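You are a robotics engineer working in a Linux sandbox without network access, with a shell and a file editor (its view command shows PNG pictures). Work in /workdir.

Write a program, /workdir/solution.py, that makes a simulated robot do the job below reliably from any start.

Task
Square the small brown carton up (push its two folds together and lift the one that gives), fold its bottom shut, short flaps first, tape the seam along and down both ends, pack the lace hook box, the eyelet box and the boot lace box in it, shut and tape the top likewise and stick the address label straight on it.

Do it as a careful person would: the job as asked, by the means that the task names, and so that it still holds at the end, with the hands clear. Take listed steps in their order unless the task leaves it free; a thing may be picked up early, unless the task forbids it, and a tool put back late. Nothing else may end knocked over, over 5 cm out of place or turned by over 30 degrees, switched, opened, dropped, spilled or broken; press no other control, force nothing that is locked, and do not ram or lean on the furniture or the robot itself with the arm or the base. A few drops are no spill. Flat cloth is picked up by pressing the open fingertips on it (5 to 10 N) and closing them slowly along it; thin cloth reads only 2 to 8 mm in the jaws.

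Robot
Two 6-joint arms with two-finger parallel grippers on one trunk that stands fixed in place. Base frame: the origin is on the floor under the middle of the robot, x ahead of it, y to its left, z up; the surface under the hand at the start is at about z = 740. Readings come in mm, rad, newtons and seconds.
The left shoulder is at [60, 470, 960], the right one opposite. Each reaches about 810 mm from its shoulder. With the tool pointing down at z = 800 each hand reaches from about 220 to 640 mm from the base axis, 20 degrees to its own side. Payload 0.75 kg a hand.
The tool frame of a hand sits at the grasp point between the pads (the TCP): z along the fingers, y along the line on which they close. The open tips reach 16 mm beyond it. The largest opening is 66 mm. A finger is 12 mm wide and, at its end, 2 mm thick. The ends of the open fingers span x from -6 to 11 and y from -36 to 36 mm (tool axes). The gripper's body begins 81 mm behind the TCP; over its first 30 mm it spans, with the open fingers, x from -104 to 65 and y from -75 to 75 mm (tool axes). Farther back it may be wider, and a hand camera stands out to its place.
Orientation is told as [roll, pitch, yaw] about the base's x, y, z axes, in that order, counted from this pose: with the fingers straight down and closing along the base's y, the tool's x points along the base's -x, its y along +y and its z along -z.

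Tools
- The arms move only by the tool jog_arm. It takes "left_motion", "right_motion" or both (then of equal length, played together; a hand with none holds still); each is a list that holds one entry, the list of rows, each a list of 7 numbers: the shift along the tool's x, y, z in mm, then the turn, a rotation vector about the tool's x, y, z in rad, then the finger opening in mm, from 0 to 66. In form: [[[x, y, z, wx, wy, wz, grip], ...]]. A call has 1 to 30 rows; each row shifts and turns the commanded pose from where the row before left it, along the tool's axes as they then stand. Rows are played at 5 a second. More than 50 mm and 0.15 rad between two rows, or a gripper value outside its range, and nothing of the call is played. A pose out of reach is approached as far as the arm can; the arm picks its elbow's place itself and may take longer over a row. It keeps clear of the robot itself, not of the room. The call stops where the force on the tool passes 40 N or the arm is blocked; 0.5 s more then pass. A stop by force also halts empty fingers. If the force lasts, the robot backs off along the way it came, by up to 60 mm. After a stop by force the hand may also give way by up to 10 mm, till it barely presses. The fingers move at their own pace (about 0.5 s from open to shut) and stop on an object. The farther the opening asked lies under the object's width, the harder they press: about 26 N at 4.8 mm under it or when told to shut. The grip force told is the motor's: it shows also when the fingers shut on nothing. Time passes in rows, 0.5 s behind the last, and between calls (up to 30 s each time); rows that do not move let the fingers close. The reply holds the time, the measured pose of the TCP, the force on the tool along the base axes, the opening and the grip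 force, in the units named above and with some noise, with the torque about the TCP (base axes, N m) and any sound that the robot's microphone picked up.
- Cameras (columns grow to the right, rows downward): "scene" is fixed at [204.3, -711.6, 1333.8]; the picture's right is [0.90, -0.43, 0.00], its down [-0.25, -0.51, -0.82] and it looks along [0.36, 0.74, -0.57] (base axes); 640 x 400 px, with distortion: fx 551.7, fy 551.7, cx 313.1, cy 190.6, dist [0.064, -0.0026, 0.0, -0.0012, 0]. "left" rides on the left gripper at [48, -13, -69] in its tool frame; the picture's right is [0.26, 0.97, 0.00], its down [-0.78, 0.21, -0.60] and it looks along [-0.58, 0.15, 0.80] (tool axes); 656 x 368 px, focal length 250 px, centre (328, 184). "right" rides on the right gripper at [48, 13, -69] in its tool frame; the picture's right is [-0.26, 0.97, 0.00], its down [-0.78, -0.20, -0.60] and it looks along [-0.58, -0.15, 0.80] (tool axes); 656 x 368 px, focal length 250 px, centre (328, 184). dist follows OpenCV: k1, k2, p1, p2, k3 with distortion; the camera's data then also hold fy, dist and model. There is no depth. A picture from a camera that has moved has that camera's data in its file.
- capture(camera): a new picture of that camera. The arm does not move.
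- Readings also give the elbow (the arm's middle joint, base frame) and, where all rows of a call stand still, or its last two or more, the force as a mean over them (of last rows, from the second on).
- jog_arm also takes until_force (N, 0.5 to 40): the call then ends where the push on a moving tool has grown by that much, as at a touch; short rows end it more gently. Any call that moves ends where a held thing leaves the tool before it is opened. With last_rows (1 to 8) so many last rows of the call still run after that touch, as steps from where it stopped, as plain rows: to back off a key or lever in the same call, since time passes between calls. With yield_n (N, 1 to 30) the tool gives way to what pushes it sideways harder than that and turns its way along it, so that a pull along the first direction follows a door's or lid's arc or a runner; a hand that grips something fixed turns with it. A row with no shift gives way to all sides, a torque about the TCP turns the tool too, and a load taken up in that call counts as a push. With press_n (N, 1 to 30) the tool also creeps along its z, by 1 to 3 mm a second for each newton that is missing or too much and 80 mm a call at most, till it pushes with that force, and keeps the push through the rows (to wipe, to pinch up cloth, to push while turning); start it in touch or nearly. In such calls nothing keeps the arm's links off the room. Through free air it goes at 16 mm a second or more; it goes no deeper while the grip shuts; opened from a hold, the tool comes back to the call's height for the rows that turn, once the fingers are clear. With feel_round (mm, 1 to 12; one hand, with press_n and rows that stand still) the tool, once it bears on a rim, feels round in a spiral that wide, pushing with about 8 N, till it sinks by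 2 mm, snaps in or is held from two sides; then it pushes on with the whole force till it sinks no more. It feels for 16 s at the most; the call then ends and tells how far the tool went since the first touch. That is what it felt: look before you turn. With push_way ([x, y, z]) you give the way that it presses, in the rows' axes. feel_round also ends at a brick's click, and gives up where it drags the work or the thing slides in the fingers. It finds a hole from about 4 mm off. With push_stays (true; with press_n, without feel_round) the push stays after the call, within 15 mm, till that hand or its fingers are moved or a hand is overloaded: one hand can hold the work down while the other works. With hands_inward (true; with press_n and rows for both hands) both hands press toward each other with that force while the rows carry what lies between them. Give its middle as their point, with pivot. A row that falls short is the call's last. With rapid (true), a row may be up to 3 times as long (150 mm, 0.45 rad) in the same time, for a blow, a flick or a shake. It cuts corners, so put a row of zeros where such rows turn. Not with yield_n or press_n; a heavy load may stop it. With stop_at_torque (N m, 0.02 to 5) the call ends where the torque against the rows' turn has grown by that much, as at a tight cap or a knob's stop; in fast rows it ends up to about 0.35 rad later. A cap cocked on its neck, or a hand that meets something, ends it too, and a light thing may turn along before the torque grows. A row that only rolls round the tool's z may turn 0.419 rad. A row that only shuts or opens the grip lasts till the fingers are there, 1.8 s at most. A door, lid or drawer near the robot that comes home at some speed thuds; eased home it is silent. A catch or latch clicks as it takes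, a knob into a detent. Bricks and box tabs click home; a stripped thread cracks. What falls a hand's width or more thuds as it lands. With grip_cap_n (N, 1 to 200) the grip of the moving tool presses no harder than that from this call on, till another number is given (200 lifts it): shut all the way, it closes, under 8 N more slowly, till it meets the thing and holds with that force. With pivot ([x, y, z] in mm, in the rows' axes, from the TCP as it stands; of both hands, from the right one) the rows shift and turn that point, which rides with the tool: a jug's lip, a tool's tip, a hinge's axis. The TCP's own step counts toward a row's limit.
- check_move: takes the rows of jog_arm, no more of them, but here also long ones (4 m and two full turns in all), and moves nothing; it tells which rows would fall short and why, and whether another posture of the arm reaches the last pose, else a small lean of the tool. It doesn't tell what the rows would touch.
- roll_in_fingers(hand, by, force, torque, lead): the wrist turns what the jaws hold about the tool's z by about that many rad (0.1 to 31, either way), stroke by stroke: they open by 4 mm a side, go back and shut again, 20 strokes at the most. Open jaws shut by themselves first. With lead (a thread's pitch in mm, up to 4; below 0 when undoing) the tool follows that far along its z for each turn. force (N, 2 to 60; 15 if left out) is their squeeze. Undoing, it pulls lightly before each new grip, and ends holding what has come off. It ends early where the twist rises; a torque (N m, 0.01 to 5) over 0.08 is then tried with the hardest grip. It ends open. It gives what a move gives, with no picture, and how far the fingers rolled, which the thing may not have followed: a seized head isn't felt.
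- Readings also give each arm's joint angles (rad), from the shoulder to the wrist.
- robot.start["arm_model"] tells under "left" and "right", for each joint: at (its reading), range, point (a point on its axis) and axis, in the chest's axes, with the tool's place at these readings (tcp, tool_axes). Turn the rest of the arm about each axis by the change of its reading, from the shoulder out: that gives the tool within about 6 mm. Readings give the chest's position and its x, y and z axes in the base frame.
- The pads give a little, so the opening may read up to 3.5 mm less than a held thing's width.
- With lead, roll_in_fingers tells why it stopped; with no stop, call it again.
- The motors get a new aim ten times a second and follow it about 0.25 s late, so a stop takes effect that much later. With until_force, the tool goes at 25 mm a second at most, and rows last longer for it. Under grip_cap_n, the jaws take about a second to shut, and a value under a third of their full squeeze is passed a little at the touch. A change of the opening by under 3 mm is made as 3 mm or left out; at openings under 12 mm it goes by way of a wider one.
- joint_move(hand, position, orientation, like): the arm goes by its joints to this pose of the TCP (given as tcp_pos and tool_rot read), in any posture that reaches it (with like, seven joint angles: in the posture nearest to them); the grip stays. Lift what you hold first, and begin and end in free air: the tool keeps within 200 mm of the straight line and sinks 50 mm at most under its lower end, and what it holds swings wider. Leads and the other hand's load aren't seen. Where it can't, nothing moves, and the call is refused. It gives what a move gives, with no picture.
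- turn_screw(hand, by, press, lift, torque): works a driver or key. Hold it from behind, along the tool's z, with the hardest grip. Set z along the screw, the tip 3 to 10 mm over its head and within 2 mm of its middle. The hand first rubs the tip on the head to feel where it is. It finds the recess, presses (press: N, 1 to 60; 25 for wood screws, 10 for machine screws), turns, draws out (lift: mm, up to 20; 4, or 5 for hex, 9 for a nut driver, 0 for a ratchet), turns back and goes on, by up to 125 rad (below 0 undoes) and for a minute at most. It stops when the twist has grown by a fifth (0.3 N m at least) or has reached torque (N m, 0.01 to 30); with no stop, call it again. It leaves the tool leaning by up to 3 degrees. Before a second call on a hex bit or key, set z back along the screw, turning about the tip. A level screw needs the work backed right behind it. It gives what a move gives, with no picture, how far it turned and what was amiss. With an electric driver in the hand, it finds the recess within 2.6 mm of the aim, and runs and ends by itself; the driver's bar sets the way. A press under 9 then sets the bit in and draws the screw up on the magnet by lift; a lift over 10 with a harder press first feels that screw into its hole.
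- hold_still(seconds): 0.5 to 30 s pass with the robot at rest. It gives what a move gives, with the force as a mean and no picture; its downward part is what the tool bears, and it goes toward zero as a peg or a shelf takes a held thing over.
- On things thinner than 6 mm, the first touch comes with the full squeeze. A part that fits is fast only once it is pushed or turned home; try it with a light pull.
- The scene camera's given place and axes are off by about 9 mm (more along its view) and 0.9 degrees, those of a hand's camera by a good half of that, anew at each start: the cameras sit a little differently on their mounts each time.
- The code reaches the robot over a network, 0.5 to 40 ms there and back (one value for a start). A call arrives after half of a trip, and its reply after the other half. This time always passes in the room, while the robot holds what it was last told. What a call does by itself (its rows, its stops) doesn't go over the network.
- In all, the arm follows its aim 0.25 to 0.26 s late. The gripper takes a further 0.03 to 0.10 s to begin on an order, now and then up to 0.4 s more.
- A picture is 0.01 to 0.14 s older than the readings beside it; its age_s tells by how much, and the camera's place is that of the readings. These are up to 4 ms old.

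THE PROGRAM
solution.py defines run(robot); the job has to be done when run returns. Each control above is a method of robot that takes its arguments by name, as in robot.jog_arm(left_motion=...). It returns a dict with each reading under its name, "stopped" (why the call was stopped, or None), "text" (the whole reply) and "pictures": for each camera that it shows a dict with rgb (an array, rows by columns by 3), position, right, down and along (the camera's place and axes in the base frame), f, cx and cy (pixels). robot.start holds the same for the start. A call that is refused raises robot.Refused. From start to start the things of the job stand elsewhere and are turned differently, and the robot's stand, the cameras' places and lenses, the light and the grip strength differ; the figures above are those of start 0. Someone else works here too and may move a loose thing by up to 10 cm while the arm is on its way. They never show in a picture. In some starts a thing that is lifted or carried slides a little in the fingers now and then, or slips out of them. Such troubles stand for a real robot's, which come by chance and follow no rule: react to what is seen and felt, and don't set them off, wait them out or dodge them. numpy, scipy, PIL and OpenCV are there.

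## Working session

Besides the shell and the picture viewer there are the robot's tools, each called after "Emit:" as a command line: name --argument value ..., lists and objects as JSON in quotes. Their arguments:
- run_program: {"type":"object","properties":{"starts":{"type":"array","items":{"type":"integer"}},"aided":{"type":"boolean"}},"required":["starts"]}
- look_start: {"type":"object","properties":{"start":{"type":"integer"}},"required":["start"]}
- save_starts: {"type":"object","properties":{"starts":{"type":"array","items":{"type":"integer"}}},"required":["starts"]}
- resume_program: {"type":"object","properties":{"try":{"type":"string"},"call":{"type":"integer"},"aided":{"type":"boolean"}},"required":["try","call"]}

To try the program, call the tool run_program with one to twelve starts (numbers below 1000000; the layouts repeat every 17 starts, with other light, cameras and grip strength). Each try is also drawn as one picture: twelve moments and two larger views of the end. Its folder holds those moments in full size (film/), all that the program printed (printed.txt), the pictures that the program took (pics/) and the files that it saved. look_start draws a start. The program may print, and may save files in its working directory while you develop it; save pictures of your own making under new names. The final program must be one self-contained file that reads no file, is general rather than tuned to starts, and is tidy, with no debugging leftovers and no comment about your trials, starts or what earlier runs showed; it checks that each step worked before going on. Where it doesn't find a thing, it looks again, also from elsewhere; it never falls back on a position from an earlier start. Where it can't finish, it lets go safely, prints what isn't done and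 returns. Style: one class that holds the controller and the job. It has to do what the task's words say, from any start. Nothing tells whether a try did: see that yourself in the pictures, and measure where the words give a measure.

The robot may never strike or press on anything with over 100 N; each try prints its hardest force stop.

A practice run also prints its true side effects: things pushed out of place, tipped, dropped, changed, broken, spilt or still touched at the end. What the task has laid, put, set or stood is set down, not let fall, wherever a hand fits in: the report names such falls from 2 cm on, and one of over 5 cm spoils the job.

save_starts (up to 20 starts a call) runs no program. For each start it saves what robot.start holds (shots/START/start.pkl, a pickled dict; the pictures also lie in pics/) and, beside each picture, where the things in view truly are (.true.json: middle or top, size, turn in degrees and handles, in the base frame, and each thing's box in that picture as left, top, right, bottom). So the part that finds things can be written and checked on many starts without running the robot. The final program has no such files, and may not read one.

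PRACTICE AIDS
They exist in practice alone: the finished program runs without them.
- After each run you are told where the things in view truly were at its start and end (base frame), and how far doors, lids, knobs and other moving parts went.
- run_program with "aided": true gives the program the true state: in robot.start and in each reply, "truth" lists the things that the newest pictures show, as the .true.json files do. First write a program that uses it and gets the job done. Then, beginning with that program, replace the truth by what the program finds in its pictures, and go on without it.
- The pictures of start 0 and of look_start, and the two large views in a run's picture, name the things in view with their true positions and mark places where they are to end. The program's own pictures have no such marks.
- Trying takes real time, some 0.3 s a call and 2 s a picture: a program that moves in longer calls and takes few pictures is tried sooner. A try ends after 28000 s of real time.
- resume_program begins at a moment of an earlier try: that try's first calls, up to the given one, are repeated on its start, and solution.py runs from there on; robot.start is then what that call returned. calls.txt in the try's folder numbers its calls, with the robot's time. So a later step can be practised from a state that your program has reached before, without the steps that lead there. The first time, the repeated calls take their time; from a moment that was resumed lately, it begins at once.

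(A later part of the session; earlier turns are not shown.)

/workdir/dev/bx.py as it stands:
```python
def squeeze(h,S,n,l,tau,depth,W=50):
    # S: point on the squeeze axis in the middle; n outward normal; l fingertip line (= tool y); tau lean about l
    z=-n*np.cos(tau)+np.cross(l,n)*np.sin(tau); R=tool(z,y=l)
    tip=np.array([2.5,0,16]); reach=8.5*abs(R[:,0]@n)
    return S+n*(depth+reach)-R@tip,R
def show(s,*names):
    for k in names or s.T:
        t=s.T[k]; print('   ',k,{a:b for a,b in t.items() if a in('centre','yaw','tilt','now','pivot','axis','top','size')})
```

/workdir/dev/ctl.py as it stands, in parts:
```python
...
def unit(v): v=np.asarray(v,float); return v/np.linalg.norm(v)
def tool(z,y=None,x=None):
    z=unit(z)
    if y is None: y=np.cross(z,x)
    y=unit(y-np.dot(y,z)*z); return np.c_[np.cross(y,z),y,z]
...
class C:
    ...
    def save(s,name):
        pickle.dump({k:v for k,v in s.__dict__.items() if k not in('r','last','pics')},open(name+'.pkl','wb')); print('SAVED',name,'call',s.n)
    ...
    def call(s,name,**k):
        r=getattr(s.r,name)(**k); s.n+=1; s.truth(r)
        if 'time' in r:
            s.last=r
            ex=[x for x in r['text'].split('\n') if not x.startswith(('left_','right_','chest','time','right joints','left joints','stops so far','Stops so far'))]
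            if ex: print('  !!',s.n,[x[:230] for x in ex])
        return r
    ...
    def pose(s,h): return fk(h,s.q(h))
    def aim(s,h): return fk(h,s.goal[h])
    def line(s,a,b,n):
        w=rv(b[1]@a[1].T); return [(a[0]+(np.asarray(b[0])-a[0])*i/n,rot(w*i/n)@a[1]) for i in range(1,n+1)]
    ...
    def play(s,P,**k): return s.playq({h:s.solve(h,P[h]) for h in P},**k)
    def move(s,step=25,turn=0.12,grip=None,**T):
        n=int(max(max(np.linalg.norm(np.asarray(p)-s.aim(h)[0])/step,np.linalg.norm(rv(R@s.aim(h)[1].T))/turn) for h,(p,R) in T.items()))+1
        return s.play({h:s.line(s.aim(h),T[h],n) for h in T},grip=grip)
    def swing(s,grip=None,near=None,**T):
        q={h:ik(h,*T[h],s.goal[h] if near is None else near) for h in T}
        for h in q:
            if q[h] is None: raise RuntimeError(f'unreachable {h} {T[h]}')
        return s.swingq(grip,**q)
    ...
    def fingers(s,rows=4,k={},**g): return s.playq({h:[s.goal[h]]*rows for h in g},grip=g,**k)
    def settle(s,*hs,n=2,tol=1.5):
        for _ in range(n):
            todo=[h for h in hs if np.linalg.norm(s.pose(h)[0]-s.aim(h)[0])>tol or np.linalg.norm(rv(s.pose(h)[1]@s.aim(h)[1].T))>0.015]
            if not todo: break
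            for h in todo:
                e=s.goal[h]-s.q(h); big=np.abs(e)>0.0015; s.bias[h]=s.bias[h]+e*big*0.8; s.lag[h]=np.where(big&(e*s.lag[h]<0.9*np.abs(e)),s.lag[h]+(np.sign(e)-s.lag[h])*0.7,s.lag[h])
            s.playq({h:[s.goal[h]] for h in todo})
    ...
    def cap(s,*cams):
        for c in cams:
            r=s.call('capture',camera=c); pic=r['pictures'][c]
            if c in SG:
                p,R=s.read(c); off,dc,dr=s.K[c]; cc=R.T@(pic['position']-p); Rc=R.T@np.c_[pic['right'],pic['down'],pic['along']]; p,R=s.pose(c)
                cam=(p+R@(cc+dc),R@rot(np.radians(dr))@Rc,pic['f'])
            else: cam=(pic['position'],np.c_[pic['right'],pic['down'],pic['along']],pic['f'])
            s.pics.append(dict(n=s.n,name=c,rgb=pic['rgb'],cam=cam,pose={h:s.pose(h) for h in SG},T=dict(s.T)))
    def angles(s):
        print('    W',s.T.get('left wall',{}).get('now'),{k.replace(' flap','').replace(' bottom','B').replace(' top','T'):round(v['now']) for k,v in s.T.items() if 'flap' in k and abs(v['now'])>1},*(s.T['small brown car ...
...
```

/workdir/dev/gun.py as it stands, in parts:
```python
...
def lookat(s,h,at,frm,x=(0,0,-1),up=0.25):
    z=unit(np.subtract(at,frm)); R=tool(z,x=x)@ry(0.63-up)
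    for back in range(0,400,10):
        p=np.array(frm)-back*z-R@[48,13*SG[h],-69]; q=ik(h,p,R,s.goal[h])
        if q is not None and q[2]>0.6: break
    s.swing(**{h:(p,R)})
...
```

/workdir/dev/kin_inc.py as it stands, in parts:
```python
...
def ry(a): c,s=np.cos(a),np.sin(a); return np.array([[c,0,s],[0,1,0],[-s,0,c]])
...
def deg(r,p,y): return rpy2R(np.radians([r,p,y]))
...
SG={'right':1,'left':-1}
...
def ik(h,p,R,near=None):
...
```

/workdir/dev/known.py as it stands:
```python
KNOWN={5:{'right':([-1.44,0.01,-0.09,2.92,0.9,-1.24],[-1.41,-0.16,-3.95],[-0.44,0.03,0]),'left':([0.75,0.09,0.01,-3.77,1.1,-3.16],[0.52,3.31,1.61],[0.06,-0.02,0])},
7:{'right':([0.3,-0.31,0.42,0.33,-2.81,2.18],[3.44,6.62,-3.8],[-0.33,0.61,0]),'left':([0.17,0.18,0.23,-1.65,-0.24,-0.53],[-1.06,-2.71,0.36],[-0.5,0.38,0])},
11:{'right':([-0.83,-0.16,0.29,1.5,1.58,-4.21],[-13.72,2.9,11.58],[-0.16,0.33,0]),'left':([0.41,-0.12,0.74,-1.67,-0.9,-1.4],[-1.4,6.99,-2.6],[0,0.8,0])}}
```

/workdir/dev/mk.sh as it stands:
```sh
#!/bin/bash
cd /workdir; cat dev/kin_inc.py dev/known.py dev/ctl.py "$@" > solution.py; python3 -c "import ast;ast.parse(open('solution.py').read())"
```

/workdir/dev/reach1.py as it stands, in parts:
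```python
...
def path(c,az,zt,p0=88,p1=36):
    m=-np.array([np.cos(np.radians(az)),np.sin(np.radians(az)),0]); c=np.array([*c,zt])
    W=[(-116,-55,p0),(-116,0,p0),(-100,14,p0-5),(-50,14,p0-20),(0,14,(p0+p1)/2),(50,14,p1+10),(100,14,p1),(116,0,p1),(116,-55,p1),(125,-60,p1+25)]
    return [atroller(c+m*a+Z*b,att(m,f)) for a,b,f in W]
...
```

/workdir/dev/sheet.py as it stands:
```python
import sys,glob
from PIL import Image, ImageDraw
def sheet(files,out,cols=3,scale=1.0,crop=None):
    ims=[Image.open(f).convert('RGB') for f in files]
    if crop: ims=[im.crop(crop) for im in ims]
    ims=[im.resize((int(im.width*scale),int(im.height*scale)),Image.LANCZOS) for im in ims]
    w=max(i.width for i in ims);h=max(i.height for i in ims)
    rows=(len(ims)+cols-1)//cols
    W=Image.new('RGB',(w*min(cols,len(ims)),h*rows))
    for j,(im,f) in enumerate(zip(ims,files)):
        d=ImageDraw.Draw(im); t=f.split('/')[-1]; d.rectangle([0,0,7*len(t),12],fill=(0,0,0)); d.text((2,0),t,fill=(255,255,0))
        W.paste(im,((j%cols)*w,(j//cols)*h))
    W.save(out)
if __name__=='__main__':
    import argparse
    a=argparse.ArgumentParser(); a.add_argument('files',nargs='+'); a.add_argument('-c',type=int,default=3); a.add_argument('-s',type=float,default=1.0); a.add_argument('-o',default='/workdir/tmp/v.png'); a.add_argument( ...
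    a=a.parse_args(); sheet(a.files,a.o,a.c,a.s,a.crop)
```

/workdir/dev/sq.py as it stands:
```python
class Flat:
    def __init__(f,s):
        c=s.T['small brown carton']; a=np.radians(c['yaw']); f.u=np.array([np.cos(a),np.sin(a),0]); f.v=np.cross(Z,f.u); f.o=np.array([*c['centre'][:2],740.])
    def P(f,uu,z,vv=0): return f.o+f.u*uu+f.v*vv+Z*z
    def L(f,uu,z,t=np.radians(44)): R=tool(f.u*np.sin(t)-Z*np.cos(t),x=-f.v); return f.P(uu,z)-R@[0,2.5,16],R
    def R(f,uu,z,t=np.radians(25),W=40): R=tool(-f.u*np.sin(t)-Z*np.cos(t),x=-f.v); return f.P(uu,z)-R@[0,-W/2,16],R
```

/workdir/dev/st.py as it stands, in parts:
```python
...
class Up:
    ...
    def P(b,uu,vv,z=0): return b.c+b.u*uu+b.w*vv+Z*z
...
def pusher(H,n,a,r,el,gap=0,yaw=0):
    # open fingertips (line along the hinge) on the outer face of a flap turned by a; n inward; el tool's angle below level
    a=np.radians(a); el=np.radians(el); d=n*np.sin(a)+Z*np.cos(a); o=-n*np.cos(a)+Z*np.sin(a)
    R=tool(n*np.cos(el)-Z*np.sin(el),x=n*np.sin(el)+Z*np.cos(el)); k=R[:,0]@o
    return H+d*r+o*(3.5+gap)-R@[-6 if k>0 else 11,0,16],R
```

Emit:
resume_program --try "029_start5" --call 79 --aided true

```text
start 5: the program ran to its end; ended at 120 s after 7 calls; force stops 1, the hardest at 43 N; side effects: findings left bottom is still touched; findings right bottom is still touched; findings front bottom is still touched; picture: runs/030_start5/film.png
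truly, at the start (base frame, mm): small brown carton middle [405.0, -157.0, 742.0], turned -93.0 degrees; lace hook box middle [316.0, 203.0, 766.0], turned -86.0 degrees; small brown carton inside top [361.0, -155.0, 813.0], turned -93.0 degrees; eyelet box middle [321.0, 117.0, 765.0], turned -86.0 degrees; boot lace box middle [327.0, 33.0, 764.0], turned -86.0 degrees; address label middle [461.0, 171.0, 815.0], turned -101.0 degrees; small brown carton back wall middle [398.0, -297.0, 751.0], turned to 178.0 degrees (shut 90.0, open 0.0); small brown carton left wall middle [407.0, -127.0, 748.0], turned to 2.0 degrees (shut 90.0, open 0.0); small brown carton left bottom flap middle [325.0, -122.0, 748.0], turned to 0.0 degrees (shut 90.0, open 0.0); small brown carton front bottom flap middle [319.0, -152.0, 742.0], turned to 0.0 degrees (shut 90.0, open 0.0); small brown carton back bottom flap middle [312.0, -292.0, 751.0], turned to 0.0 degrees (shut 90.0, open 0.0); small brown carton right wall middle [396.0, -327.0, 744.0], turned to 2.0 degrees (shut 90.0, open 0.0); small brown carton right bottom flap middle [314.0, -322.0, 744.0], turned to -0.0 degrees (shut 90.0, open 0.0); small brown carton left top flap middle [489.0, -131.0, 748.0], turned to 0.0 degrees (shut 90.0, open 0.0); small brown carton front top flap middle [492.0, -162.0, 742.0], turned to 0.0 degrees (shut 90.0, open 0.0); small brown carton back top flap middle [484.0, -301.0, 751.0], turned to 0.0 degrees (shut 90.0, open 0.0)
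truly, at the end (base frame, mm): small brown carton middle [277.0, -202.0, 861.0], turned -85.0 degrees; lace hook box middle [316.0, 203.0, 766.0], turned -86.0 degrees; small brown carton inside top [348.0, -196.0, 906.0], turned -85.0 degrees; eyelet box middle [321.0, 117.0, 765.0], turned -86.0 degrees; boot lace box middle [326.0, 34.0, 764.0], turned -86.0 degrees; address label middle [461.0, 171.0, 815.0], turned -101.0 degrees; small brown carton left bottom flap middle [341.0, -133.0, 900.0], turned to 103.5 degrees (shut 90.0, open 0.0); small brown carton right bottom flap middle [356.0, -265.0, 908.0], turned to 89.9 degrees (shut 90.0, open 0.0); small brown carton left wall middle [340.0, -98.0, 861.0], turned to 87.2 degrees (shut 90.0, open 0.0); small brown carton right wall middle [357.0, -301.0, 861.0], turned to 87.2 degrees (shut 90.0, open 0.0); small brown carton back bottom flap middle [420.0, -197.0, 948.0], turned to 0.7 degrees (shut 90.0, open 0.0); small brown carton front bottom flap middle [277.0, -202.0, 948.0], turned to 1.0 degrees (shut 90.0, open 0.0); small brown carton back wall middle [420.0, -197.0, 861.0], turned to 92.8 degrees (shut 90.0, open 0.0); small brown carton left top flap middle [340.0, -98.0, 779.0], turned to -0.0 degrees (shut 90.0, open 0.0); small brown carton right top flap middle [357.0, -301.0, 779.0], turned to 0.1 degrees (shut 90.0, open 0.0); small brown carton back top flap middle [419.0, -197.0, 775.0], turned to 2.4 degrees (shut 90.0, open 0.0)
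truly, parts that move: small brown carton back wall turns from 90 (shut) to 0 (open) degrees: 178 at the start, 89.7 to 178 on the way, 92.8 at the end; small brown carton left wall turns from 90 (shut) to 0 (open) degrees: 2 at the start, 2 to 90.3 on the way, 87.2 at the end; small brown carton left bottom flap turns from 90 (shut) to 0 (open) degrees: 0 at the start, 0 to 103.5 on the way, 103.5 at the end; small brown carton front bottom flap turns from 90 (shut) to 0 (open) degrees: 0 at the start, 0 to 1 on the way, 1 at the end; small brown carton back bottom flap turns from 90 (shut) to 0 (open) degrees: 0 at the start, -8.1 to 0.7 on the way, 0.7 at the end; small brown carton right wall turns from 90 (shut) to 0 (open) degrees: 2 at the start, 2 to 90.3 on the way, 87.2 at the end; small brown carton right bottom flap turns from 90 (shut) to 0 (open) degrees: -0 at the start, -0 to 89.9 on the way, 89.9 at the end; small brown carton left top flap turns from 90 (shut) to 0 (open) degrees: 0 at the start, 0 to 0 on the way, -0 at the end
[ 345.7 -192.8  911. ]
90 118.0 [-11.   20.4   0.3] [-6.8 -4.3  4. ] [3.  0.1 7.3] [2.8 0.9 4.1]
    W 87.8 {'leftB': 81, 'rightB': 84, 'frontT': 1} [274.0, -205.0, 861.0] -85.0 90
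  !! 86 ['stopped in row 8 (right hand): the force on the tool passed its limit at 43 N (the readings are from after the stop); the commanded pose is now the measured one']
ERR STOPPED stopped in row 8 (right hand): the force on the tool passed its limit at 43 N (the readings are from after the stop); the commanded pose is now the measured one
```

```bash
cd /workdir; ls runs/030_start5/film; python3 - <<'E'
from PIL import Image
im=Image.open('/workdir/runs/030_start5/film.png'); print(im.size)
w,h=im.size
im.crop((0,int(h*0.58),w,h)).save('/workdir/tmp/v.png')
E
```

```text
00_84s.png
01_90s.png
02_90s.png
03_97s.png
04_103s.png
05_104s.png
06_104s.png
07_111s.png
08_118s.png
09_118s.png
10_118s.png
11_120s.png
(1280, 1000)
```

View /workdir/tmp/v.png

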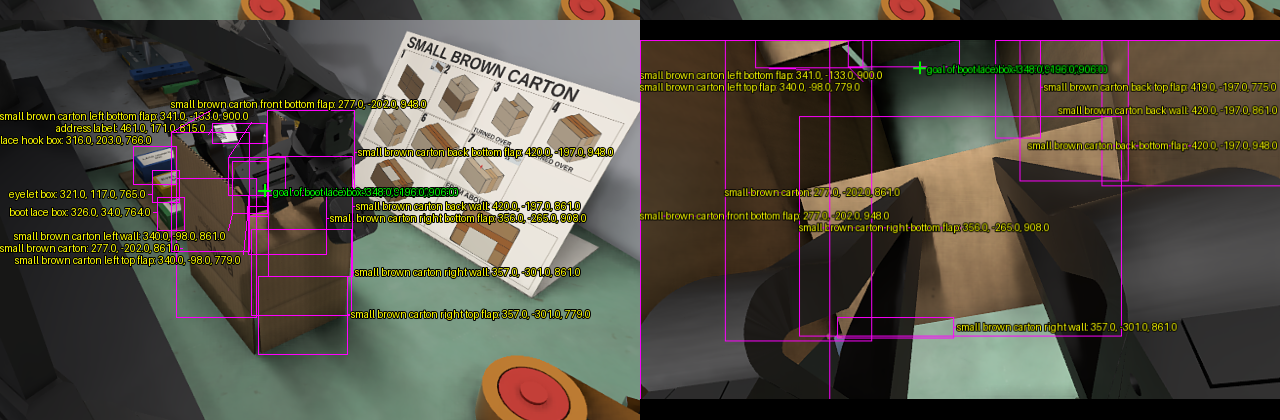

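```bash
cd /workdir
cat >> dev/st.py <<'E'
def reyaw(s,c,az,flip=False):
    b=Up(s,flip); u1=-np.array([np.cos(np.radians(az)),np.sin(np.radians(az)),0]); v1=np.cross(Z,u1)*(-1 if flip else 1)
    R=tool(-Z,x=b.u); p=b.P(0,72,40)-R[:,0]*2.5; R1=tool(-Z,x=u1); p1=np.array([*c,b.c[2]+40])+v1*72-R1[:,0]*2.5
    s.swing(right=(p+Z*80,R),grip=dict(right=30)); s.move(right=(p,R)); s.settle('right'); s.fingers(right=0)
    s.move(right=(p+Z*25,R),step=10); s.move(right=(p1+Z*25,R1),step=15,turn=.08); s.settle('right'); s.move(right=(p1,R1),step=8)
    s.fingers(right=30); s.move(right=(p1+Z*80,R1)); s.cap('scene'); s.angles()
E
cat > dev/e13.py <<'E'
def job(robot,box):
    s=C(robot,state='/workdir/runs/029_start5/b.pkl'); box.append(s)
    s.move(left=(s.aim('left')[0]+[-20,120,30],s.aim('left')[1]))
    reyaw(s,(345,-200),35); s.save('a')
    b=Up(s); print(b.c)
    def look(t):
        s.cap('scene'); print(t,s.last['time'],np.array(s.last['left_force']),np.array(s.last['right_force']),*(s.pose(h)[0]-s.aim(h)[0] for h in ('left','right'))); s.angles()
    def both(a,r,el,gap=0): return dict(left=pusher(b.P(0,-70),b.v,a,r,el,gap),right=pusher(b.P(0,70),-b.v,a,r,el+15,gap))
    def arc(a0,a1):
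        T=[both(a,52,np.interp(a,[0,90],[30,35])) for a in np.linspace(a0,a1,int(abs(a1-a0)/5)+2)]
        s.play({h:[t[h] for t in T] for h in SG})
    s.swing(**both(0,110,30,50),grip=dict(left=50,right=50)); s.move(**both(0,52,30,15)); s.settle('left','right')
    for a0,a1 in ((0,20),(20,45),(45,70),(70,95)): arc(a0,a1); look(a1)
    s.save('b')
E
dev/mk.sh dev/sq.py dev/bx.py dev/st.py dev/e13.py
```

```text
(no output)
```

Emit:
resume_program --try "029_start5" --call 95 --aided true

```text
start 5: the program ran to its end; ended at 192 s after 22 calls; force stops 1, the hardest at 40 N; side effects: findings back bottom is still touched; findings front bottom is still touched; picture: runs/031_start5/film.png
truly, at the start (base frame, mm): small brown carton middle [405.0, -157.0, 742.0], turned -93.0 degrees; lace hook box middle [316.0, 203.0, 766.0], turned -86.0 degrees; small brown carton inside top [361.0, -155.0, 813.0], turned -93.0 degrees; eyelet box middle [321.0, 117.0, 765.0], turned -86.0 degrees; boot lace box middle [327.0, 33.0, 764.0], turned -86.0 degrees; address label middle [461.0, 171.0, 815.0], turned -101.0 degrees; small brown carton back wall middle [398.0, -297.0, 751.0], turned to 178.0 degrees (shut 90.0, open 0.0); small brown carton left wall middle [407.0, -127.0, 748.0], turned to 2.0 degrees (shut 90.0, open 0.0); small brown carton left bottom flap middle [325.0, -122.0, 748.0], turned to 0.0 degrees (shut 90.0, open 0.0); small brown carton front bottom flap middle [319.0, -152.0, 742.0], turned to 0.0 degrees (shut 90.0, open 0.0); small brown carton back bottom flap middle [312.0, -292.0, 751.0], turned to 0.0 degrees (shut 90.0, open 0.0); small brown carton right wall middle [396.0, -327.0, 744.0], turned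 to 2.0 degrees (shut 90.0, open 0.0); small brown carton right bottom flap middle [314.0, -322.0, 744.0], turned to -0.0 degrees (shut 90.0, open 0.0); small brown carton left top flap middle [489.0, -131.0, 748.0], turned to 0.0 degrees (shut 90.0, open 0.0); small brown carton front top flap middle [492.0, -162.0, 742.0], turned to 0.0 degrees (shut 90.0, open 0.0); small brown carton back top flap middle [484.0, -301.0, 751.0], turned to 0.0 degrees (shut 90.0, open 0.0)
truly, at the end (base frame, mm): small brown carton middle [317.0, -150.0, 861.0], turned -145.0 degrees; lace hook box middle [316.0, 203.0, 766.0], turned -86.0 degrees; small brown carton inside top [359.0, -209.0, 906.0], turned -145.0 degrees; eyelet box middle [321.0, 117.0, 765.0], turned -86.0 degrees; boot lace box middle [326.0, 34.0, 764.0], turned -86.0 degrees; address label middle [461.0, 171.0, 815.0], turned -101.0 degrees; small brown carton front bottom flap middle [319.0, -153.0, 948.0], turned to 5.8 degrees (shut 90.0, open 0.0); small brown carton back bottom flap middle [398.0, -265.0, 948.0], turned to 6.2 degrees (shut 90.0, open 0.0); small brown carton back wall middle [400.0, -268.0, 861.0], turned to 90.0 degrees (shut 90.0, open 0.0); small brown carton right bottom flap middle [301.0, -249.0, 925.0], turned to 62.3 degrees (shut 90.0, open 0.0); small brown carton left bottom flap middle [416.0, -170.0, 923.0], turned to 64.7 degrees (shut 90.0, open 0.0); small brown carton right wall middle [275.0, -268.0, 861.0], turned to 90.0 degrees (shut 90.0, open 0.0); small brown carton left wall middle [442.0, -151.0, 861.0], turned to 90.0 degrees (shut 90.0, open 0.0); small brown carton front top flap middle [317.0, -150.0, 775.0], turned to -0.4 degrees (shut 90.0, open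 0.0); small brown carton back top flap middle [399.0, -267.0, 775.0], turned to 1.6 degrees (shut 90.0, open 0.0); small brown carton right top flap middle [275.0, -268.0, 779.0], turned to 0.1 degrees (shut 90.0, open 0.0)
truly, parts that move: small brown carton back wall turns from 90 (shut) to 0 (open) degrees: 178 at the start, 90 to 178 on the way, 90 at the end; small brown carton left wall turns from 90 (shut) to 0 (open) degrees: 2 at the start, 2 to 90 on the way, 90 at the end; small brown carton left bottom flap turns from 90 (shut) to 0 (open) degrees: 0 at the start, 0 to 108.8 on the way, 64.7 at the end; small brown carton front bottom flap turns from 90 (shut) to 0 (open) degrees: 0 at the start, 0 to 6.3 on the way, 5.8 at the end; small brown carton back bottom flap turns from 90 (shut) to 0 (open) degrees: 0 at the start, -1.8 to 6.3 on the way, 6.2 at the end; small brown carton right wall turns from 90 (shut) to 0 (open) degrees: 2 at the start, 2 to 90 on the way, 90 at the end; small brown carton right bottom flap turns from 90 (shut) to 0 (open) degrees: -0 at the start, -0 to 104.9 on the way, 62.3 at the end; small brown carton left top flap turns from 90 (shut) to 0 (open) degrees: 0 at the start, 0 to 0 on the way, -0 at the end
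    W 87.7 {'leftB': 65, 'backB': -1, 'rightB': 62, 'frontT': 2} [313.0, -139.0, 861.0] -144.0 90
SAVED a call 110
[ 352.9 -198.7  911. ]
20 191.0 [-17.2  35.5   4.9] [ 26.3 -15.1   2.4] [-11.7  -1.7  -4.5] [ 11.5 -18.8   1.7]
    W 89.9 {'leftB': 65, 'frontB': 6, 'backB': 6, 'rightB': 62, 'backT': 5} [317.0, -149.0, 861.0] -145.0 90
  !! 117 ['stopped in row 3 (left hand): the force on the tool passed its limit at 40 N (the readings are from after the stop); the commanded pose is now the measured one']
ERR STOPPED stopped in row 3 (left hand): the force on the tool passed its limit at 40 N (the readings are from after the stop); the commanded pose is now the measured one
```

```bash
cd /workdir; python3 dev/sheet.py $(ls $(ls -dt runs/*|head -1)/pics/*scene.png | tail -4) -c 4 -s 0.6
```

```text
(no output)
```

View /workdir/tmp/v.png

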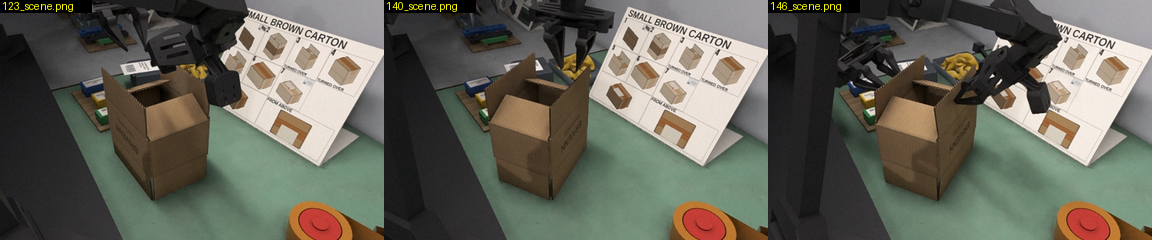

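```bash
cd /workdir
cat > dev/e14.py <<'E'
def job(robot,box):
    s=C(robot,5); box.append(s)
    p=np.array([400,-170,1000.])
    lookat(s,'left',p+Z*80,p+Z*80+[-90,260,0],x=(0,0,1),up=0)
    for yaw,w in ((19,0),(109,0),(109,50)):
        s.swing(right=(p,deg(0,0,yaw)),grip=dict(right=w)); s.settle('right'); s.cap('left')
E
dev/mk.sh dev/gun.py dev/e14.py
```

```text
(no output)
```

Emit:
run_program --starts '[5]' --aided true

```text
start 5: the program ran to its end; ended at 13 s after 10 calls; force stops 0; side effects: none; picture: runs/032_start5/film.png
truly, at the start (base frame, mm): small brown carton middle [405.0, -157.0, 742.0], turned -93.0 degrees; lace hook box middle [316.0, 203.0, 766.0], turned -86.0 degrees; small brown carton inside top [361.0, -155.0, 813.0], turned -93.0 degrees; eyelet box middle [321.0, 117.0, 765.0], turned -86.0 degrees; boot lace box middle [327.0, 33.0, 764.0], turned -86.0 degrees; address label middle [461.0, 171.0, 815.0], turned -101.0 degrees; small brown carton back wall middle [398.0, -297.0, 751.0], turned to 178.0 degrees (shut 90.0, open 0.0); small brown carton left wall middle [407.0, -127.0, 748.0], turned to 2.0 degrees (shut 90.0, open 0.0); small brown carton left bottom flap middle [325.0, -122.0, 748.0], turned to 0.0 degrees (shut 90.0, open 0.0); small brown carton front bottom flap middle [319.0, -152.0, 742.0], turned to 0.0 degrees (shut 90.0, open 0.0); small brown carton back bottom flap middle [312.0, -292.0, 751.0], turned to 0.0 degrees (shut 90.0, open 0.0); small brown carton right wall middle [396.0, -327.0, 744.0], turned to 2.0 degrees (shut 90.0, open 0.0); small brown carton right bottom flap middle [314.0, -322.0, 744.0], turned to -0.0 degrees (shut 90.0, open 0.0); small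 brown carton left top flap middle [489.0, -131.0, 748.0], turned to 0.0 degrees (shut 90.0, open 0.0); small brown carton front top flap middle [492.0, -162.0, 742.0], turned to 0.0 degrees (shut 90.0, open 0.0); small brown carton back top flap middle [484.0, -301.0, 751.0], turned to 0.0 degrees (shut 90.0, open 0.0)
truly, at the end (base frame, mm): lace hook box middle [316.0, 203.0, 766.0], turned -86.0 degrees; small brown carton inside top [361.0, -155.0, 813.0], turned -93.0 degrees; eyelet box middle [321.0, 117.0, 765.0], turned -86.0 degrees; boot lace box middle [327.0, 33.0, 764.0], turned -86.0 degrees; address label middle [461.0, 171.0, 815.0], turned -101.0 degrees; small brown carton left wall middle [407.0, -127.0, 748.0], turned to 2.0 degrees (shut 90.0, open 0.0); small brown carton left bottom flap middle [325.0, -122.0, 748.0], turned to 0.0 degrees (shut 90.0, open 0.0); small brown carton left top flap middle [489.0, -131.0, 748.0], turned to 0.0 degrees (shut 90.0, open 0.0); small brown carton front bottom flap middle [319.0, -152.0, 742.0], turned to 0.0 degrees (shut 90.0, open 0.0); small brown carton front top flap middle [492.0, -162.0, 742.0], turned to 0.0 degrees (shut 90.0, open 0.0); small brown carton back wall middle [398.0, -297.0, 751.0], turned to 178.0 degrees (shut 90.0, open 0.0); small brown carton back bottom flap middle [312.0, -292.0, 751.0], turned to 0.0 degrees (shut 90.0, open 0.0); small brown carton back top flap middle [484.0, -301.0, 751.0], turned to 0.0 degrees (shut 90.0, open 0.0); small brown carton right wall middle [396.0, -327.0, 744.0], turned to 2.0 degrees (shut 90.0, open 0.0); small brown carton right bottom flap middle [314.0, -322.0, 744.0], turned to -0.0 degrees (shut 90.0, open 0.0); small brown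 carton right top flap middle [479.0, -331.0, 744.0], turned to -0.0 degrees (shut 90.0, open 0.0)
truly, parts that move: small brown carton back wall turns from 90 (shut) to 0 (open) degrees: 178 at the start, 178 to 178 on the way, 178 at the end; small brown carton left wall turns from 90 (shut) to 0 (open) degrees: 2 at the start, 2 to 2 on the way, 2 at the end; small brown carton left bottom flap turns from 90 (shut) to 0 (open) degrees: 0 at the start, 0 to 0 on the way, 0 at the end; small brown carton front bottom flap turns from 90 (shut) to 0 (open) degrees: 0 at the start, 0 to 0 on the way, 0 at the end; small brown carton back bottom flap turns from 90 (shut) to 0 (open) degrees: 0 at the start, 0 to 0 on the way, 0 at the end; small brown carton right wall turns from 90 (shut) to 0 (open) degrees: 2 at the start, 2 to 2 on the way, 2 at the end; small brown carton right bottom flap turns from 90 (shut) to 0 (open) degrees: -0 at the start, -0 to -0 on the way, -0 at the end; small brown carton left top flap turns from 90 (shut) to 0 (open) degrees: 0 at the start, 0 to 0 on the way, 0 at the end
```

```bash
cd /workdir; cat > dev/an5.py <<'E'
import pickle,glob,os,numpy as np,cv2
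d=max(glob.glob('/workdir/runs/*'),key=os.path.getmtime); P=pickle.load(open(d+'/pics.pkl','rb')); out=[]
for i,p in enumerate(P):
    c,Rc,f=p['cam']; t,R=p['pose']['right']; ax=R[:,0] if i==0 else R[:,1]; k=2.2
    a,z=np.meshgrid(np.arange(-130,100,1/k),np.arange(-210,30,1/k)); X=t+a[...,None]*ax+z[...,None]*R[:,2]
    q=(X-c)@Rc; m=(q[...,:2]/q[...,2:]*f+[327.5,183.5]).astype('f4'); im=cv2.remap(p['rgb'],m[...,0],m[...,1],cv2.INTER_CUBIC)
    im=(255*(im/255.)**0.55).astype('u1')
    for v in range(-120,100,20): x=int((v+130)*k); cv2.line(im,(x,0),(x,8 if v else 999),(255,0,0),1); cv2.putText(im,str(v),(x-10,20),0,.33,(255,0,0)); [cv2.circle(im,(x,int((w+210)*k)),1,(255,255,0),-1) for w in range(-200,30,20)]
    for v in range(-200,30,20): y=int((v+210)*k); cv2.putText(im,str(v),(0,y+3),0,.33,(255,0,0))
    out.append(im); print(R.T@(c-t))
cv2.imwrite('/workdir/tmp/v.png',np.hstack(out)[...,::-1])
E
python3 dev/an5.py
```

```text
[  3.13087537 274.23836297 -78.52286185]
[-274.28514287    2.32263802  -80.96374156]
[-274.35420643    3.07947019  -77.11605859]
```

View /workdir/tmp/v.png

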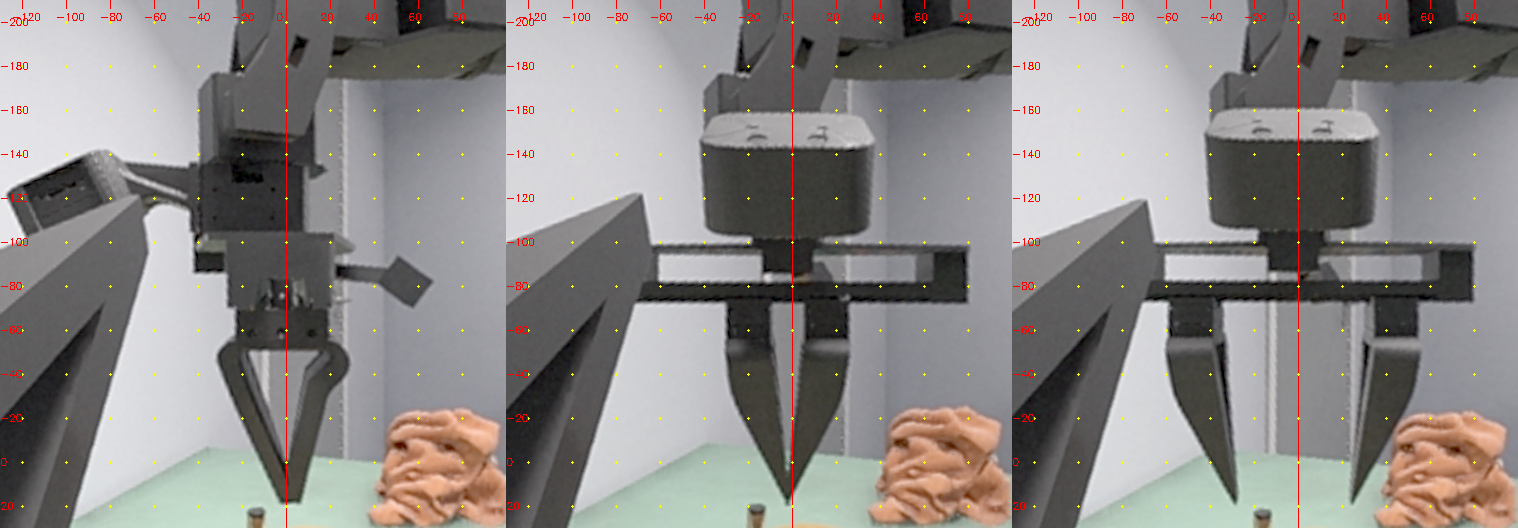

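```bash
cd /workdir
cat > dev/e15.py <<'E'
def job(robot,box):
    s=C(robot,state='/workdir/runs/031_start5/a.pkl'); box.append(s)
    b=Up(s); print(b.c)
    def look(t):
        s.cap('scene'); print(t,s.last['time'],np.array(s.last['right_force']),s.pose('right')[0]-s.aim('right')[0]); s.angles()
    R=tool(-Z,x=b.v)
    if ik('right',b.P(0,0),R) is None or abs(ik('right',b.P(0,0),R)[5])>1.6: R=tool(-Z,x=-b.v)
    R=R@ry(-0.12); print(R[:,0],R[:,2]); side=-unit(R[:,0]*[1,1,0])*20
    for sg in (1,-1):
        def at(a,r=45):
            a=np.radians(a); n=-sg*b.u; return b.P(100*sg,0,-3.5)+side+(n*np.sin(a)+Z*np.cos(a))*r+(-n*np.cos(a)+Z*np.sin(a))*3.5-R@[3,0,17],R
        def arc(a0,a1): s.play({'right':[at(a) for a in np.linspace(a0,a1,int(abs(a1-a0)/4)+2)]})
        s.swing(right=(at(50)[0]+Z*70,R),grip=dict(right=0)); s.move(right=at(50)); s.settle('right')
        for a0,a1 in ((50,100),(100,120),(120,135),(135,150)): arc(a0,a1); look(a1)
        s.call('hold_still',seconds=30); arc(150,70); s.move(right=(at(70)[0]+Z*90,R)); look('rel')
    s.save('a')
E
dev/mk.sh dev/sq.py dev/bx.py dev/st.py dev/e15.py
```

```text
(no output)
```

Emit:
resume_program --try "031_start5" --call 110 --aided true

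```text
start 5: the program ran to its end; ended at 283 s after 31 calls; force stops 0; side effects: none; picture: runs/033_start5/film.png
truly, at the start (base frame, mm): small brown carton middle [405.0, -157.0, 742.0], turned -93.0 degrees; lace hook box middle [316.0, 203.0, 766.0], turned -86.0 degrees; small brown carton inside top [361.0, -155.0, 813.0], turned -93.0 degrees; eyelet box middle [321.0, 117.0, 765.0], turned -86.0 degrees; boot lace box middle [327.0, 33.0, 764.0], turned -86.0 degrees; address label middle [461.0, 171.0, 815.0], turned -101.0 degrees; small brown carton back wall middle [398.0, -297.0, 751.0], turned to 178.0 degrees (shut 90.0, open 0.0); small brown carton left wall middle [407.0, -127.0, 748.0], turned to 2.0 degrees (shut 90.0, open 0.0); small brown carton left bottom flap middle [325.0, -122.0, 748.0], turned to 0.0 degrees (shut 90.0, open 0.0); small brown carton front bottom flap middle [319.0, -152.0, 742.0], turned to 0.0 degrees (shut 90.0, open 0.0); small brown carton back bottom flap middle [312.0, -292.0, 751.0], turned to 0.0 degrees (shut 90.0, open 0.0); small brown carton right wall middle [396.0, -327.0, 744.0], turned to 2.0 degrees (shut 90.0, open 0.0); small brown carton right bottom flap middle [314.0, -322.0, 744.0], turned to -0.0 degrees (shut 90.0, open 0.0); small brown carton left top flap middle [489.0, -131.0, 748.0], turned to 0.0 degrees (shut 90.0, open 0.0); small brown carton front top flap middle [492.0, -162.0, 742.0], turned to 0.0 degrees (shut 90.0, open 0.0); small brown carton back top flap middle [484.0, -301.0, 751.0], turned to 0.0 degrees (shut 90.0, open 0.0)
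truly, at the end (base frame, mm): small brown carton middle [320.0, -130.0, 861.0], turned -147.0 degrees; lace hook box middle [316.0, 203.0, 766.0], turned -86.0 degrees; small brown carton inside top [359.0, -190.0, 906.0], turned -147.0 degrees; eyelet box middle [321.0, 117.0, 765.0], turned -86.0 degrees; boot lace box middle [326.0, 34.0, 764.0], turned -86.0 degrees; address label middle [461.0, 171.0, 815.0], turned -101.0 degrees; small brown carton front bottom flap middle [321.0, -130.0, 948.0], turned to 0.6 degrees (shut 90.0, open 0.0); small brown carton left bottom flap middle [412.0, -154.0, 910.0], turned to 86.6 degrees (shut 90.0, open 0.0); small brown carton back bottom flap middle [394.0, -254.0, 948.0], turned to -1.0 degrees (shut 90.0, open 0.0); small brown carton right bottom flap middle [302.0, -229.0, 913.0], turned to 82.9 degrees (shut 90.0, open 0.0); small brown carton left wall middle [442.0, -136.0, 861.0], turned to 87.4 degrees (shut 90.0, open 0.0); small brown carton back wall middle [393.0, -254.0, 861.0], turned to 92.6 degrees (shut 90.0, open 0.0); small brown carton right wall middle [271.0, -247.0, 861.0], turned to 87.4 degrees (shut 90.0, open 0.0); small brown carton front top flap middle [321.0, -130.0, 775.0], turned to 1.2 degrees (shut 90.0, open 0.0); small brown carton back top flap middle [393.0, -253.0, 775.0], turned to 0.4 degrees (shut 90.0, open 0.0); small brown carton right top flap middle [271.0, -247.0, 779.0], turned to 0.1 degrees (shut 90.0, open 0.0)
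truly, parts that move: small brown carton back wall turns from 90 (shut) to 0 (open) degrees: 178 at the start, 92.1 to 178 on the way, 92.6 at the end; small brown carton left wall turns from 90 (shut) to 0 (open) degrees: 2 at the start, 2 to 87.9 on the way, 87.4 at the end; small brown carton left bottom flap turns from 90 (shut) to 0 (open) degrees: 0 at the start, 0 to 143 on the way, 86.6 at the end; small brown carton front bottom flap turns from 90 (shut) to 0 (open) degrees: 0 at the start, 0 to 0.7 on the way, 0.6 at the end; small brown carton back bottom flap turns from 90 (shut) to 0 (open) degrees: 0 at the start, -1.8 to 0.4 on the way, -1 at the end; small brown carton right wall turns from 90 (shut) to 0 (open) degrees: 2 at the start, 2 to 87.9 on the way, 87.4 at the end; small brown carton right bottom flap turns from 90 (shut) to 0 (open) degrees: -0 at the start, -0 to 137.8 on the way, 82.9 at the end; small brown carton left top flap turns from 90 (shut) to 0 (open) degrees: 0 at the start, 0 to 0 on the way, -0 at the end
[ 352.9 -198.7  911. ]
[ 0.6 -0.8 -0.1] [-0.1  0.1 -1. ]
100 191.3 [-1.   1.8  7.7] [2.2 0.4 1.9]
    W 87.6 {'leftB': 65, 'backB': -1, 'rightB': 96, 'frontT': 1} [315.0, -137.0, 861.0] -145.0 90
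120 193.2 [1.5 1.5 8. ] [3.  0.7 2.5]
    W 87.5 {'leftB': 65, 'backB': -1, 'rightB': 115} [316.0, -138.0, 861.0] -144.0 90
135 194.9 [2.7 3.7 7.3] [3.1 1.8 2.9]
    W 87.5 {'leftB': 65, 'backB': -1, 'rightB': 129, 'frontT': 1} [316.0, -137.0, 861.0] -145.0 90
150 196.4 [8.9 7.8 1.9] [2.8 2.3 3.5]
    W 87.5 {'leftB': 65, 'backB': -1, 'rightB': 138, 'frontT': 1} [310.0, -141.0, 866.0] -145.0 90
rel 233.1 [-0.4  0.7 -6.2] [ 2.1 -1.5 -0.6]
    W 87.4 {'leftB': 65, 'backB': -1, 'rightB': 83} [304.0, -144.0, 861.0] -144.0 90
100 241.4 [2.  2.4 6.8] [-0.   0.3  4.5]
    W 87.4 {'leftB': 94, 'backB': -1, 'rightB': 83} [304.0, -144.0, 861.0] -144.0 90
120 243.3 [-8.6 -7.9  3.6] [-1.1 -0.4  2.8]
    W 87.4 {'leftB': 121, 'backB': -1, 'rightB': 83, 'frontT': 1} [304.0, -144.0, 861.0] -144.0 90
135 244.9 [-9.9 -9.2  4.4] [1.3 1.3 5.4]
    W 87.4 {'leftB': 136, 'backB': -1, 'rightB': 83, 'frontT': 1} [306.0, -142.0, 864.0] -144.0 90
150 246.4 [-9.7 -9.   3.5] [1.3 2.3 5. ]
    W 87.4 {'leftB': 142, 'backB': -1, 'rightB': 83, 'frontT': 1} [317.0, -135.0, 872.0] -144.0 90
rel 283.1 [ 1.1 -0.9 -5.6] [ 0.5 -1.4 -2.8]
    W 87.4 {'leftB': 87, 'rightB': 83, 'frontT': 1} [320.0, -130.0, 861.0] -147.0 90
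SAVED a call 141
```

```bash
cd /workdir
cat > dev/e16.py <<'E'
def job(robot,box):
    s=C(robot,state='/workdir/runs/033_start5/a.pkl'); box.append(s)
    b=Up(s); print(b.c)
    def look(t):
        s.cap('scene'); print(t,s.last['time'],np.array(s.last['left_force']),np.array(s.last['right_force']),*(s.pose(h)[0]-s.aim(h)[0] for h in ('left','right'))); s.angles()
    def both(a,r,el,gap=0): return dict(left=pusher(b.P(0,-70),b.v,a,r,el,gap),right=pusher(b.P(0,70),-b.v,a,r,el+15,gap))
    def arc(a0,a1):
        T=[both(a,55,np.interp(a,[0,90],[30,38])) for a in np.linspace(a0,a1,int(abs(a1-a0)/5)+2)]
        s.play({h:[t[h] for t in T] for h in SG})
    s.swing(**both(0,110,30,50),grip=dict(left=50,right=50)); s.move(**both(0,55,30,15)); s.settle('left','right')
    for a0,a1 in ((0,20),(20,35),(35,50),(50,70),(70,97)): arc(a0,a1); look(a1)
    s.save('b')
E
dev/mk.sh dev/sq.py dev/bx.py dev/st.py dev/e16.py
```

```text
(no output)
```

Emit:
resume_program --try "033_start5" --call 141 --aided true

```text
start 5: the program ran to its end; ended at 303 s after 14 calls; force stops 1, the hardest at 41 N; side effects: findings back bottom is still touched; findings front bottom is still touched; picture: runs/034_start5/film.png
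truly, at the start (base frame, mm): small brown carton middle [405.0, -157.0, 742.0], turned -93.0 degrees; lace hook box middle [316.0, 203.0, 766.0], turned -86.0 degrees; small brown carton inside top [361.0, -155.0, 813.0], turned -93.0 degrees; eyelet box middle [321.0, 117.0, 765.0], turned -86.0 degrees; boot lace box middle [327.0, 33.0, 764.0], turned -86.0 degrees; address label middle [461.0, 171.0, 815.0], turned -101.0 degrees; small brown carton back wall middle [398.0, -297.0, 751.0], turned to 178.0 degrees (shut 90.0, open 0.0); small brown carton left wall middle [407.0, -127.0, 748.0], turned to 2.0 degrees (shut 90.0, open 0.0); small brown carton left bottom flap middle [325.0, -122.0, 748.0], turned to 0.0 degrees (shut 90.0, open 0.0); small brown carton front bottom flap middle [319.0, -152.0, 742.0], turned to 0.0 degrees (shut 90.0, open 0.0); small brown carton back bottom flap middle [312.0, -292.0, 751.0], turned to 0.0 degrees (shut 90.0, open 0.0); small brown carton right wall middle [396.0, -327.0, 744.0], turned to 2.0 degrees (shut 90.0, open 0.0); small brown carton right bottom flap middle [314.0, -322.0, 744.0], turned to -0.0 degrees (shut 90.0, open 0.0); small brown carton left top flap middle [489.0, -131.0, 748.0], turned to 0.0 degrees (shut 90.0, open 0.0); small brown carton front top flap middle [492.0, -162.0, 742.0], turned to 0.0 degrees (shut 90.0, open 0.0); small brown carton back top flap middle [484.0, -301.0, 751.0], turned to 0.0 degrees (shut 90.0, open 0.0)
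truly, at the end (base frame, mm): small brown carton middle [330.0, -151.0, 861.0], turned -147.0 degrees; lace hook box middle [316.0, 203.0, 766.0], turned -86.0 degrees; small brown carton inside top [369.0, -211.0, 906.0], turned -147.0 degrees; eyelet box middle [321.0, 117.0, 765.0], turned -86.0 degrees; boot lace box middle [326.0, 34.0, 764.0], turned -86.0 degrees; address label middle [461.0, 171.0, 815.0], turned -101.0 degrees; small brown carton front bottom flap middle [348.0, -178.0, 928.0], turned to 62.8 degrees (shut 90.0, open 0.0); small brown carton back bottom flap middle [390.0, -243.0, 922.0], turned to 72.8 degrees (shut 90.0, open 0.0); small brown carton right bottom flap middle [314.0, -247.0, 909.0], turned to 88.5 degrees (shut 90.0, open 0.0); small brown carton left bottom flap middle [425.0, -175.0, 909.0], turned to 88.5 degrees (shut 90.0, open 0.0); small brown carton back wall middle [408.0, -271.0, 861.0], turned to 90.0 degrees (shut 90.0, open 0.0); small brown carton right wall middle [284.0, -266.0, 861.0], turned to 90.0 degrees (shut 90.0, open 0.0); small brown carton left wall middle [455.0, -156.0, 861.0], turned to 90.0 degrees (shut 90.0, open 0.0); small brown carton front top flap middle [329.0, -149.0, 775.0], turned to -3.7 degrees (shut 90.0, open 0.0); small brown carton back top flap middle [406.0, -267.0, 775.0], turned to 8.0 degrees (shut 90.0, open 0.0); small brown carton right top flap middle [284.0, -266.0, 779.0], turned to 0.1 degrees (shut 90.0, open 0.0)
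truly, parts that move: small brown carton back wall turns from 90 (shut) to 0 (open) degrees: 178 at the start, 89.7 to 178 on the way, 90 at the end; small brown carton left wall turns from 90 (shut) to 0 (open) degrees: 2 at the start, 2 to 90.3 on the way, 90 at the end; small brown carton left bottom flap turns from 90 (shut) to 0 (open) degrees: 0 at the start, 0 to 143 on the way, 88.5 at the end; small brown carton front bottom flap turns from 90 (shut) to 0 (open) degrees: 0 at the start, 0 to 62.8 on the way, 62.8 at the end; small brown carton back bottom flap turns from 90 (shut) to 0 (open) degrees: 0 at the start, -1.1 to 72.9 on the way, 72.8 at the end; small brown carton right wall turns from 90 (shut) to 0 (open) degrees: 2 at the start, 2 to 90.3 on the way, 90 at the end; small brown carton right bottom flap turns from 90 (shut) to 0 (open) degrees: -0 at the start, -0 to 137.8 on the way, 88.5 at the end; small brown carton left top flap turns from 90 (shut) to 0 (open) degrees: 0 at the start, 0 to 0 on the way, -0 at the end
[ 356.4 -191.8  911. ]
20 296.1 [-8.2 19.6  3.7] [16.4 -3.9  1. ] [-3.3 -0.6  0.5] [ 5.5 -8.4 -1.7]
    W 88.6 {'leftB': 86, 'frontB': 18, 'backB': 15, 'rightB': 83, 'frontT': 1, 'backT': 2} [321.0, -135.0, 861.0] -147.0 90
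35 297.6 [-10.   23.5   0.2] [17.9 -3.9  0.4] [-6.5 -0.7 -7.7] [ 6.4 -8.7 -2.6]
    W 90.2 {'leftB': 86, 'frontB': 33, 'backB': 38, 'rightB': 85, 'frontT': 1, 'backT': 1} [322.0, -140.0, 864.0] -147.0 91
50 299.1 [-10.7  22.2   0.1] [15.3 -2.1  2. ] [-5.  -1.1 -1.2] [ 8.3 -8.7 -2.5]
    W 90.3 {'leftB': 87, 'frontB': 43, 'backB': 54, 'rightB': 87, 'frontT': 2, 'backT': 2} [325.0, -143.0, 861.0] -147.0 90
70 300.9 [-9.5 22.7  3. ] [ 7.3 -2.1  6. ] [-3.7 -2.6  5.1] [ 4.3 -4.1 -0.6]
    W 90.2 {'leftB': 89, 'frontB': 59, 'backB': 73, 'rightB': 88, 'backT': 4} [327.0, -146.0, 861.0] -147.0 90
  !! 155 ['stopped in row 7 (right hand): the force on the tool passed its limit at 41 N (the readings are from after the stop); the commanded pose is now the measured one']
ERR STOPPED stopped in row 7 (right hand): the force on the tool passed its limit at 41 N (the readings are from after the stop); the commanded pose is now the measured one
```

```bash
cd /workdir; cat > dev/end.sh <<'E'
#!/bin/bash
cd /workdir; d=$(ls -dt runs/*|head -1); python3 - <<X
from PIL import Image
import glob
f=sorted(glob.glob('$d/film/*.png'))[-1]; a=Image.open(f).convert('RGB'); im=Image.open('$d/film.png').convert('RGB'); b=im.crop((640,620,1280,980))
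o=Image.new('RGB',(1280,400)); o.paste(a,(0,0)); o.paste(b,(640,20)); o.save('tmp/v.png')
X
E
chmod +x dev/end.sh; dev/end.sh
```

```text
(no output)
```

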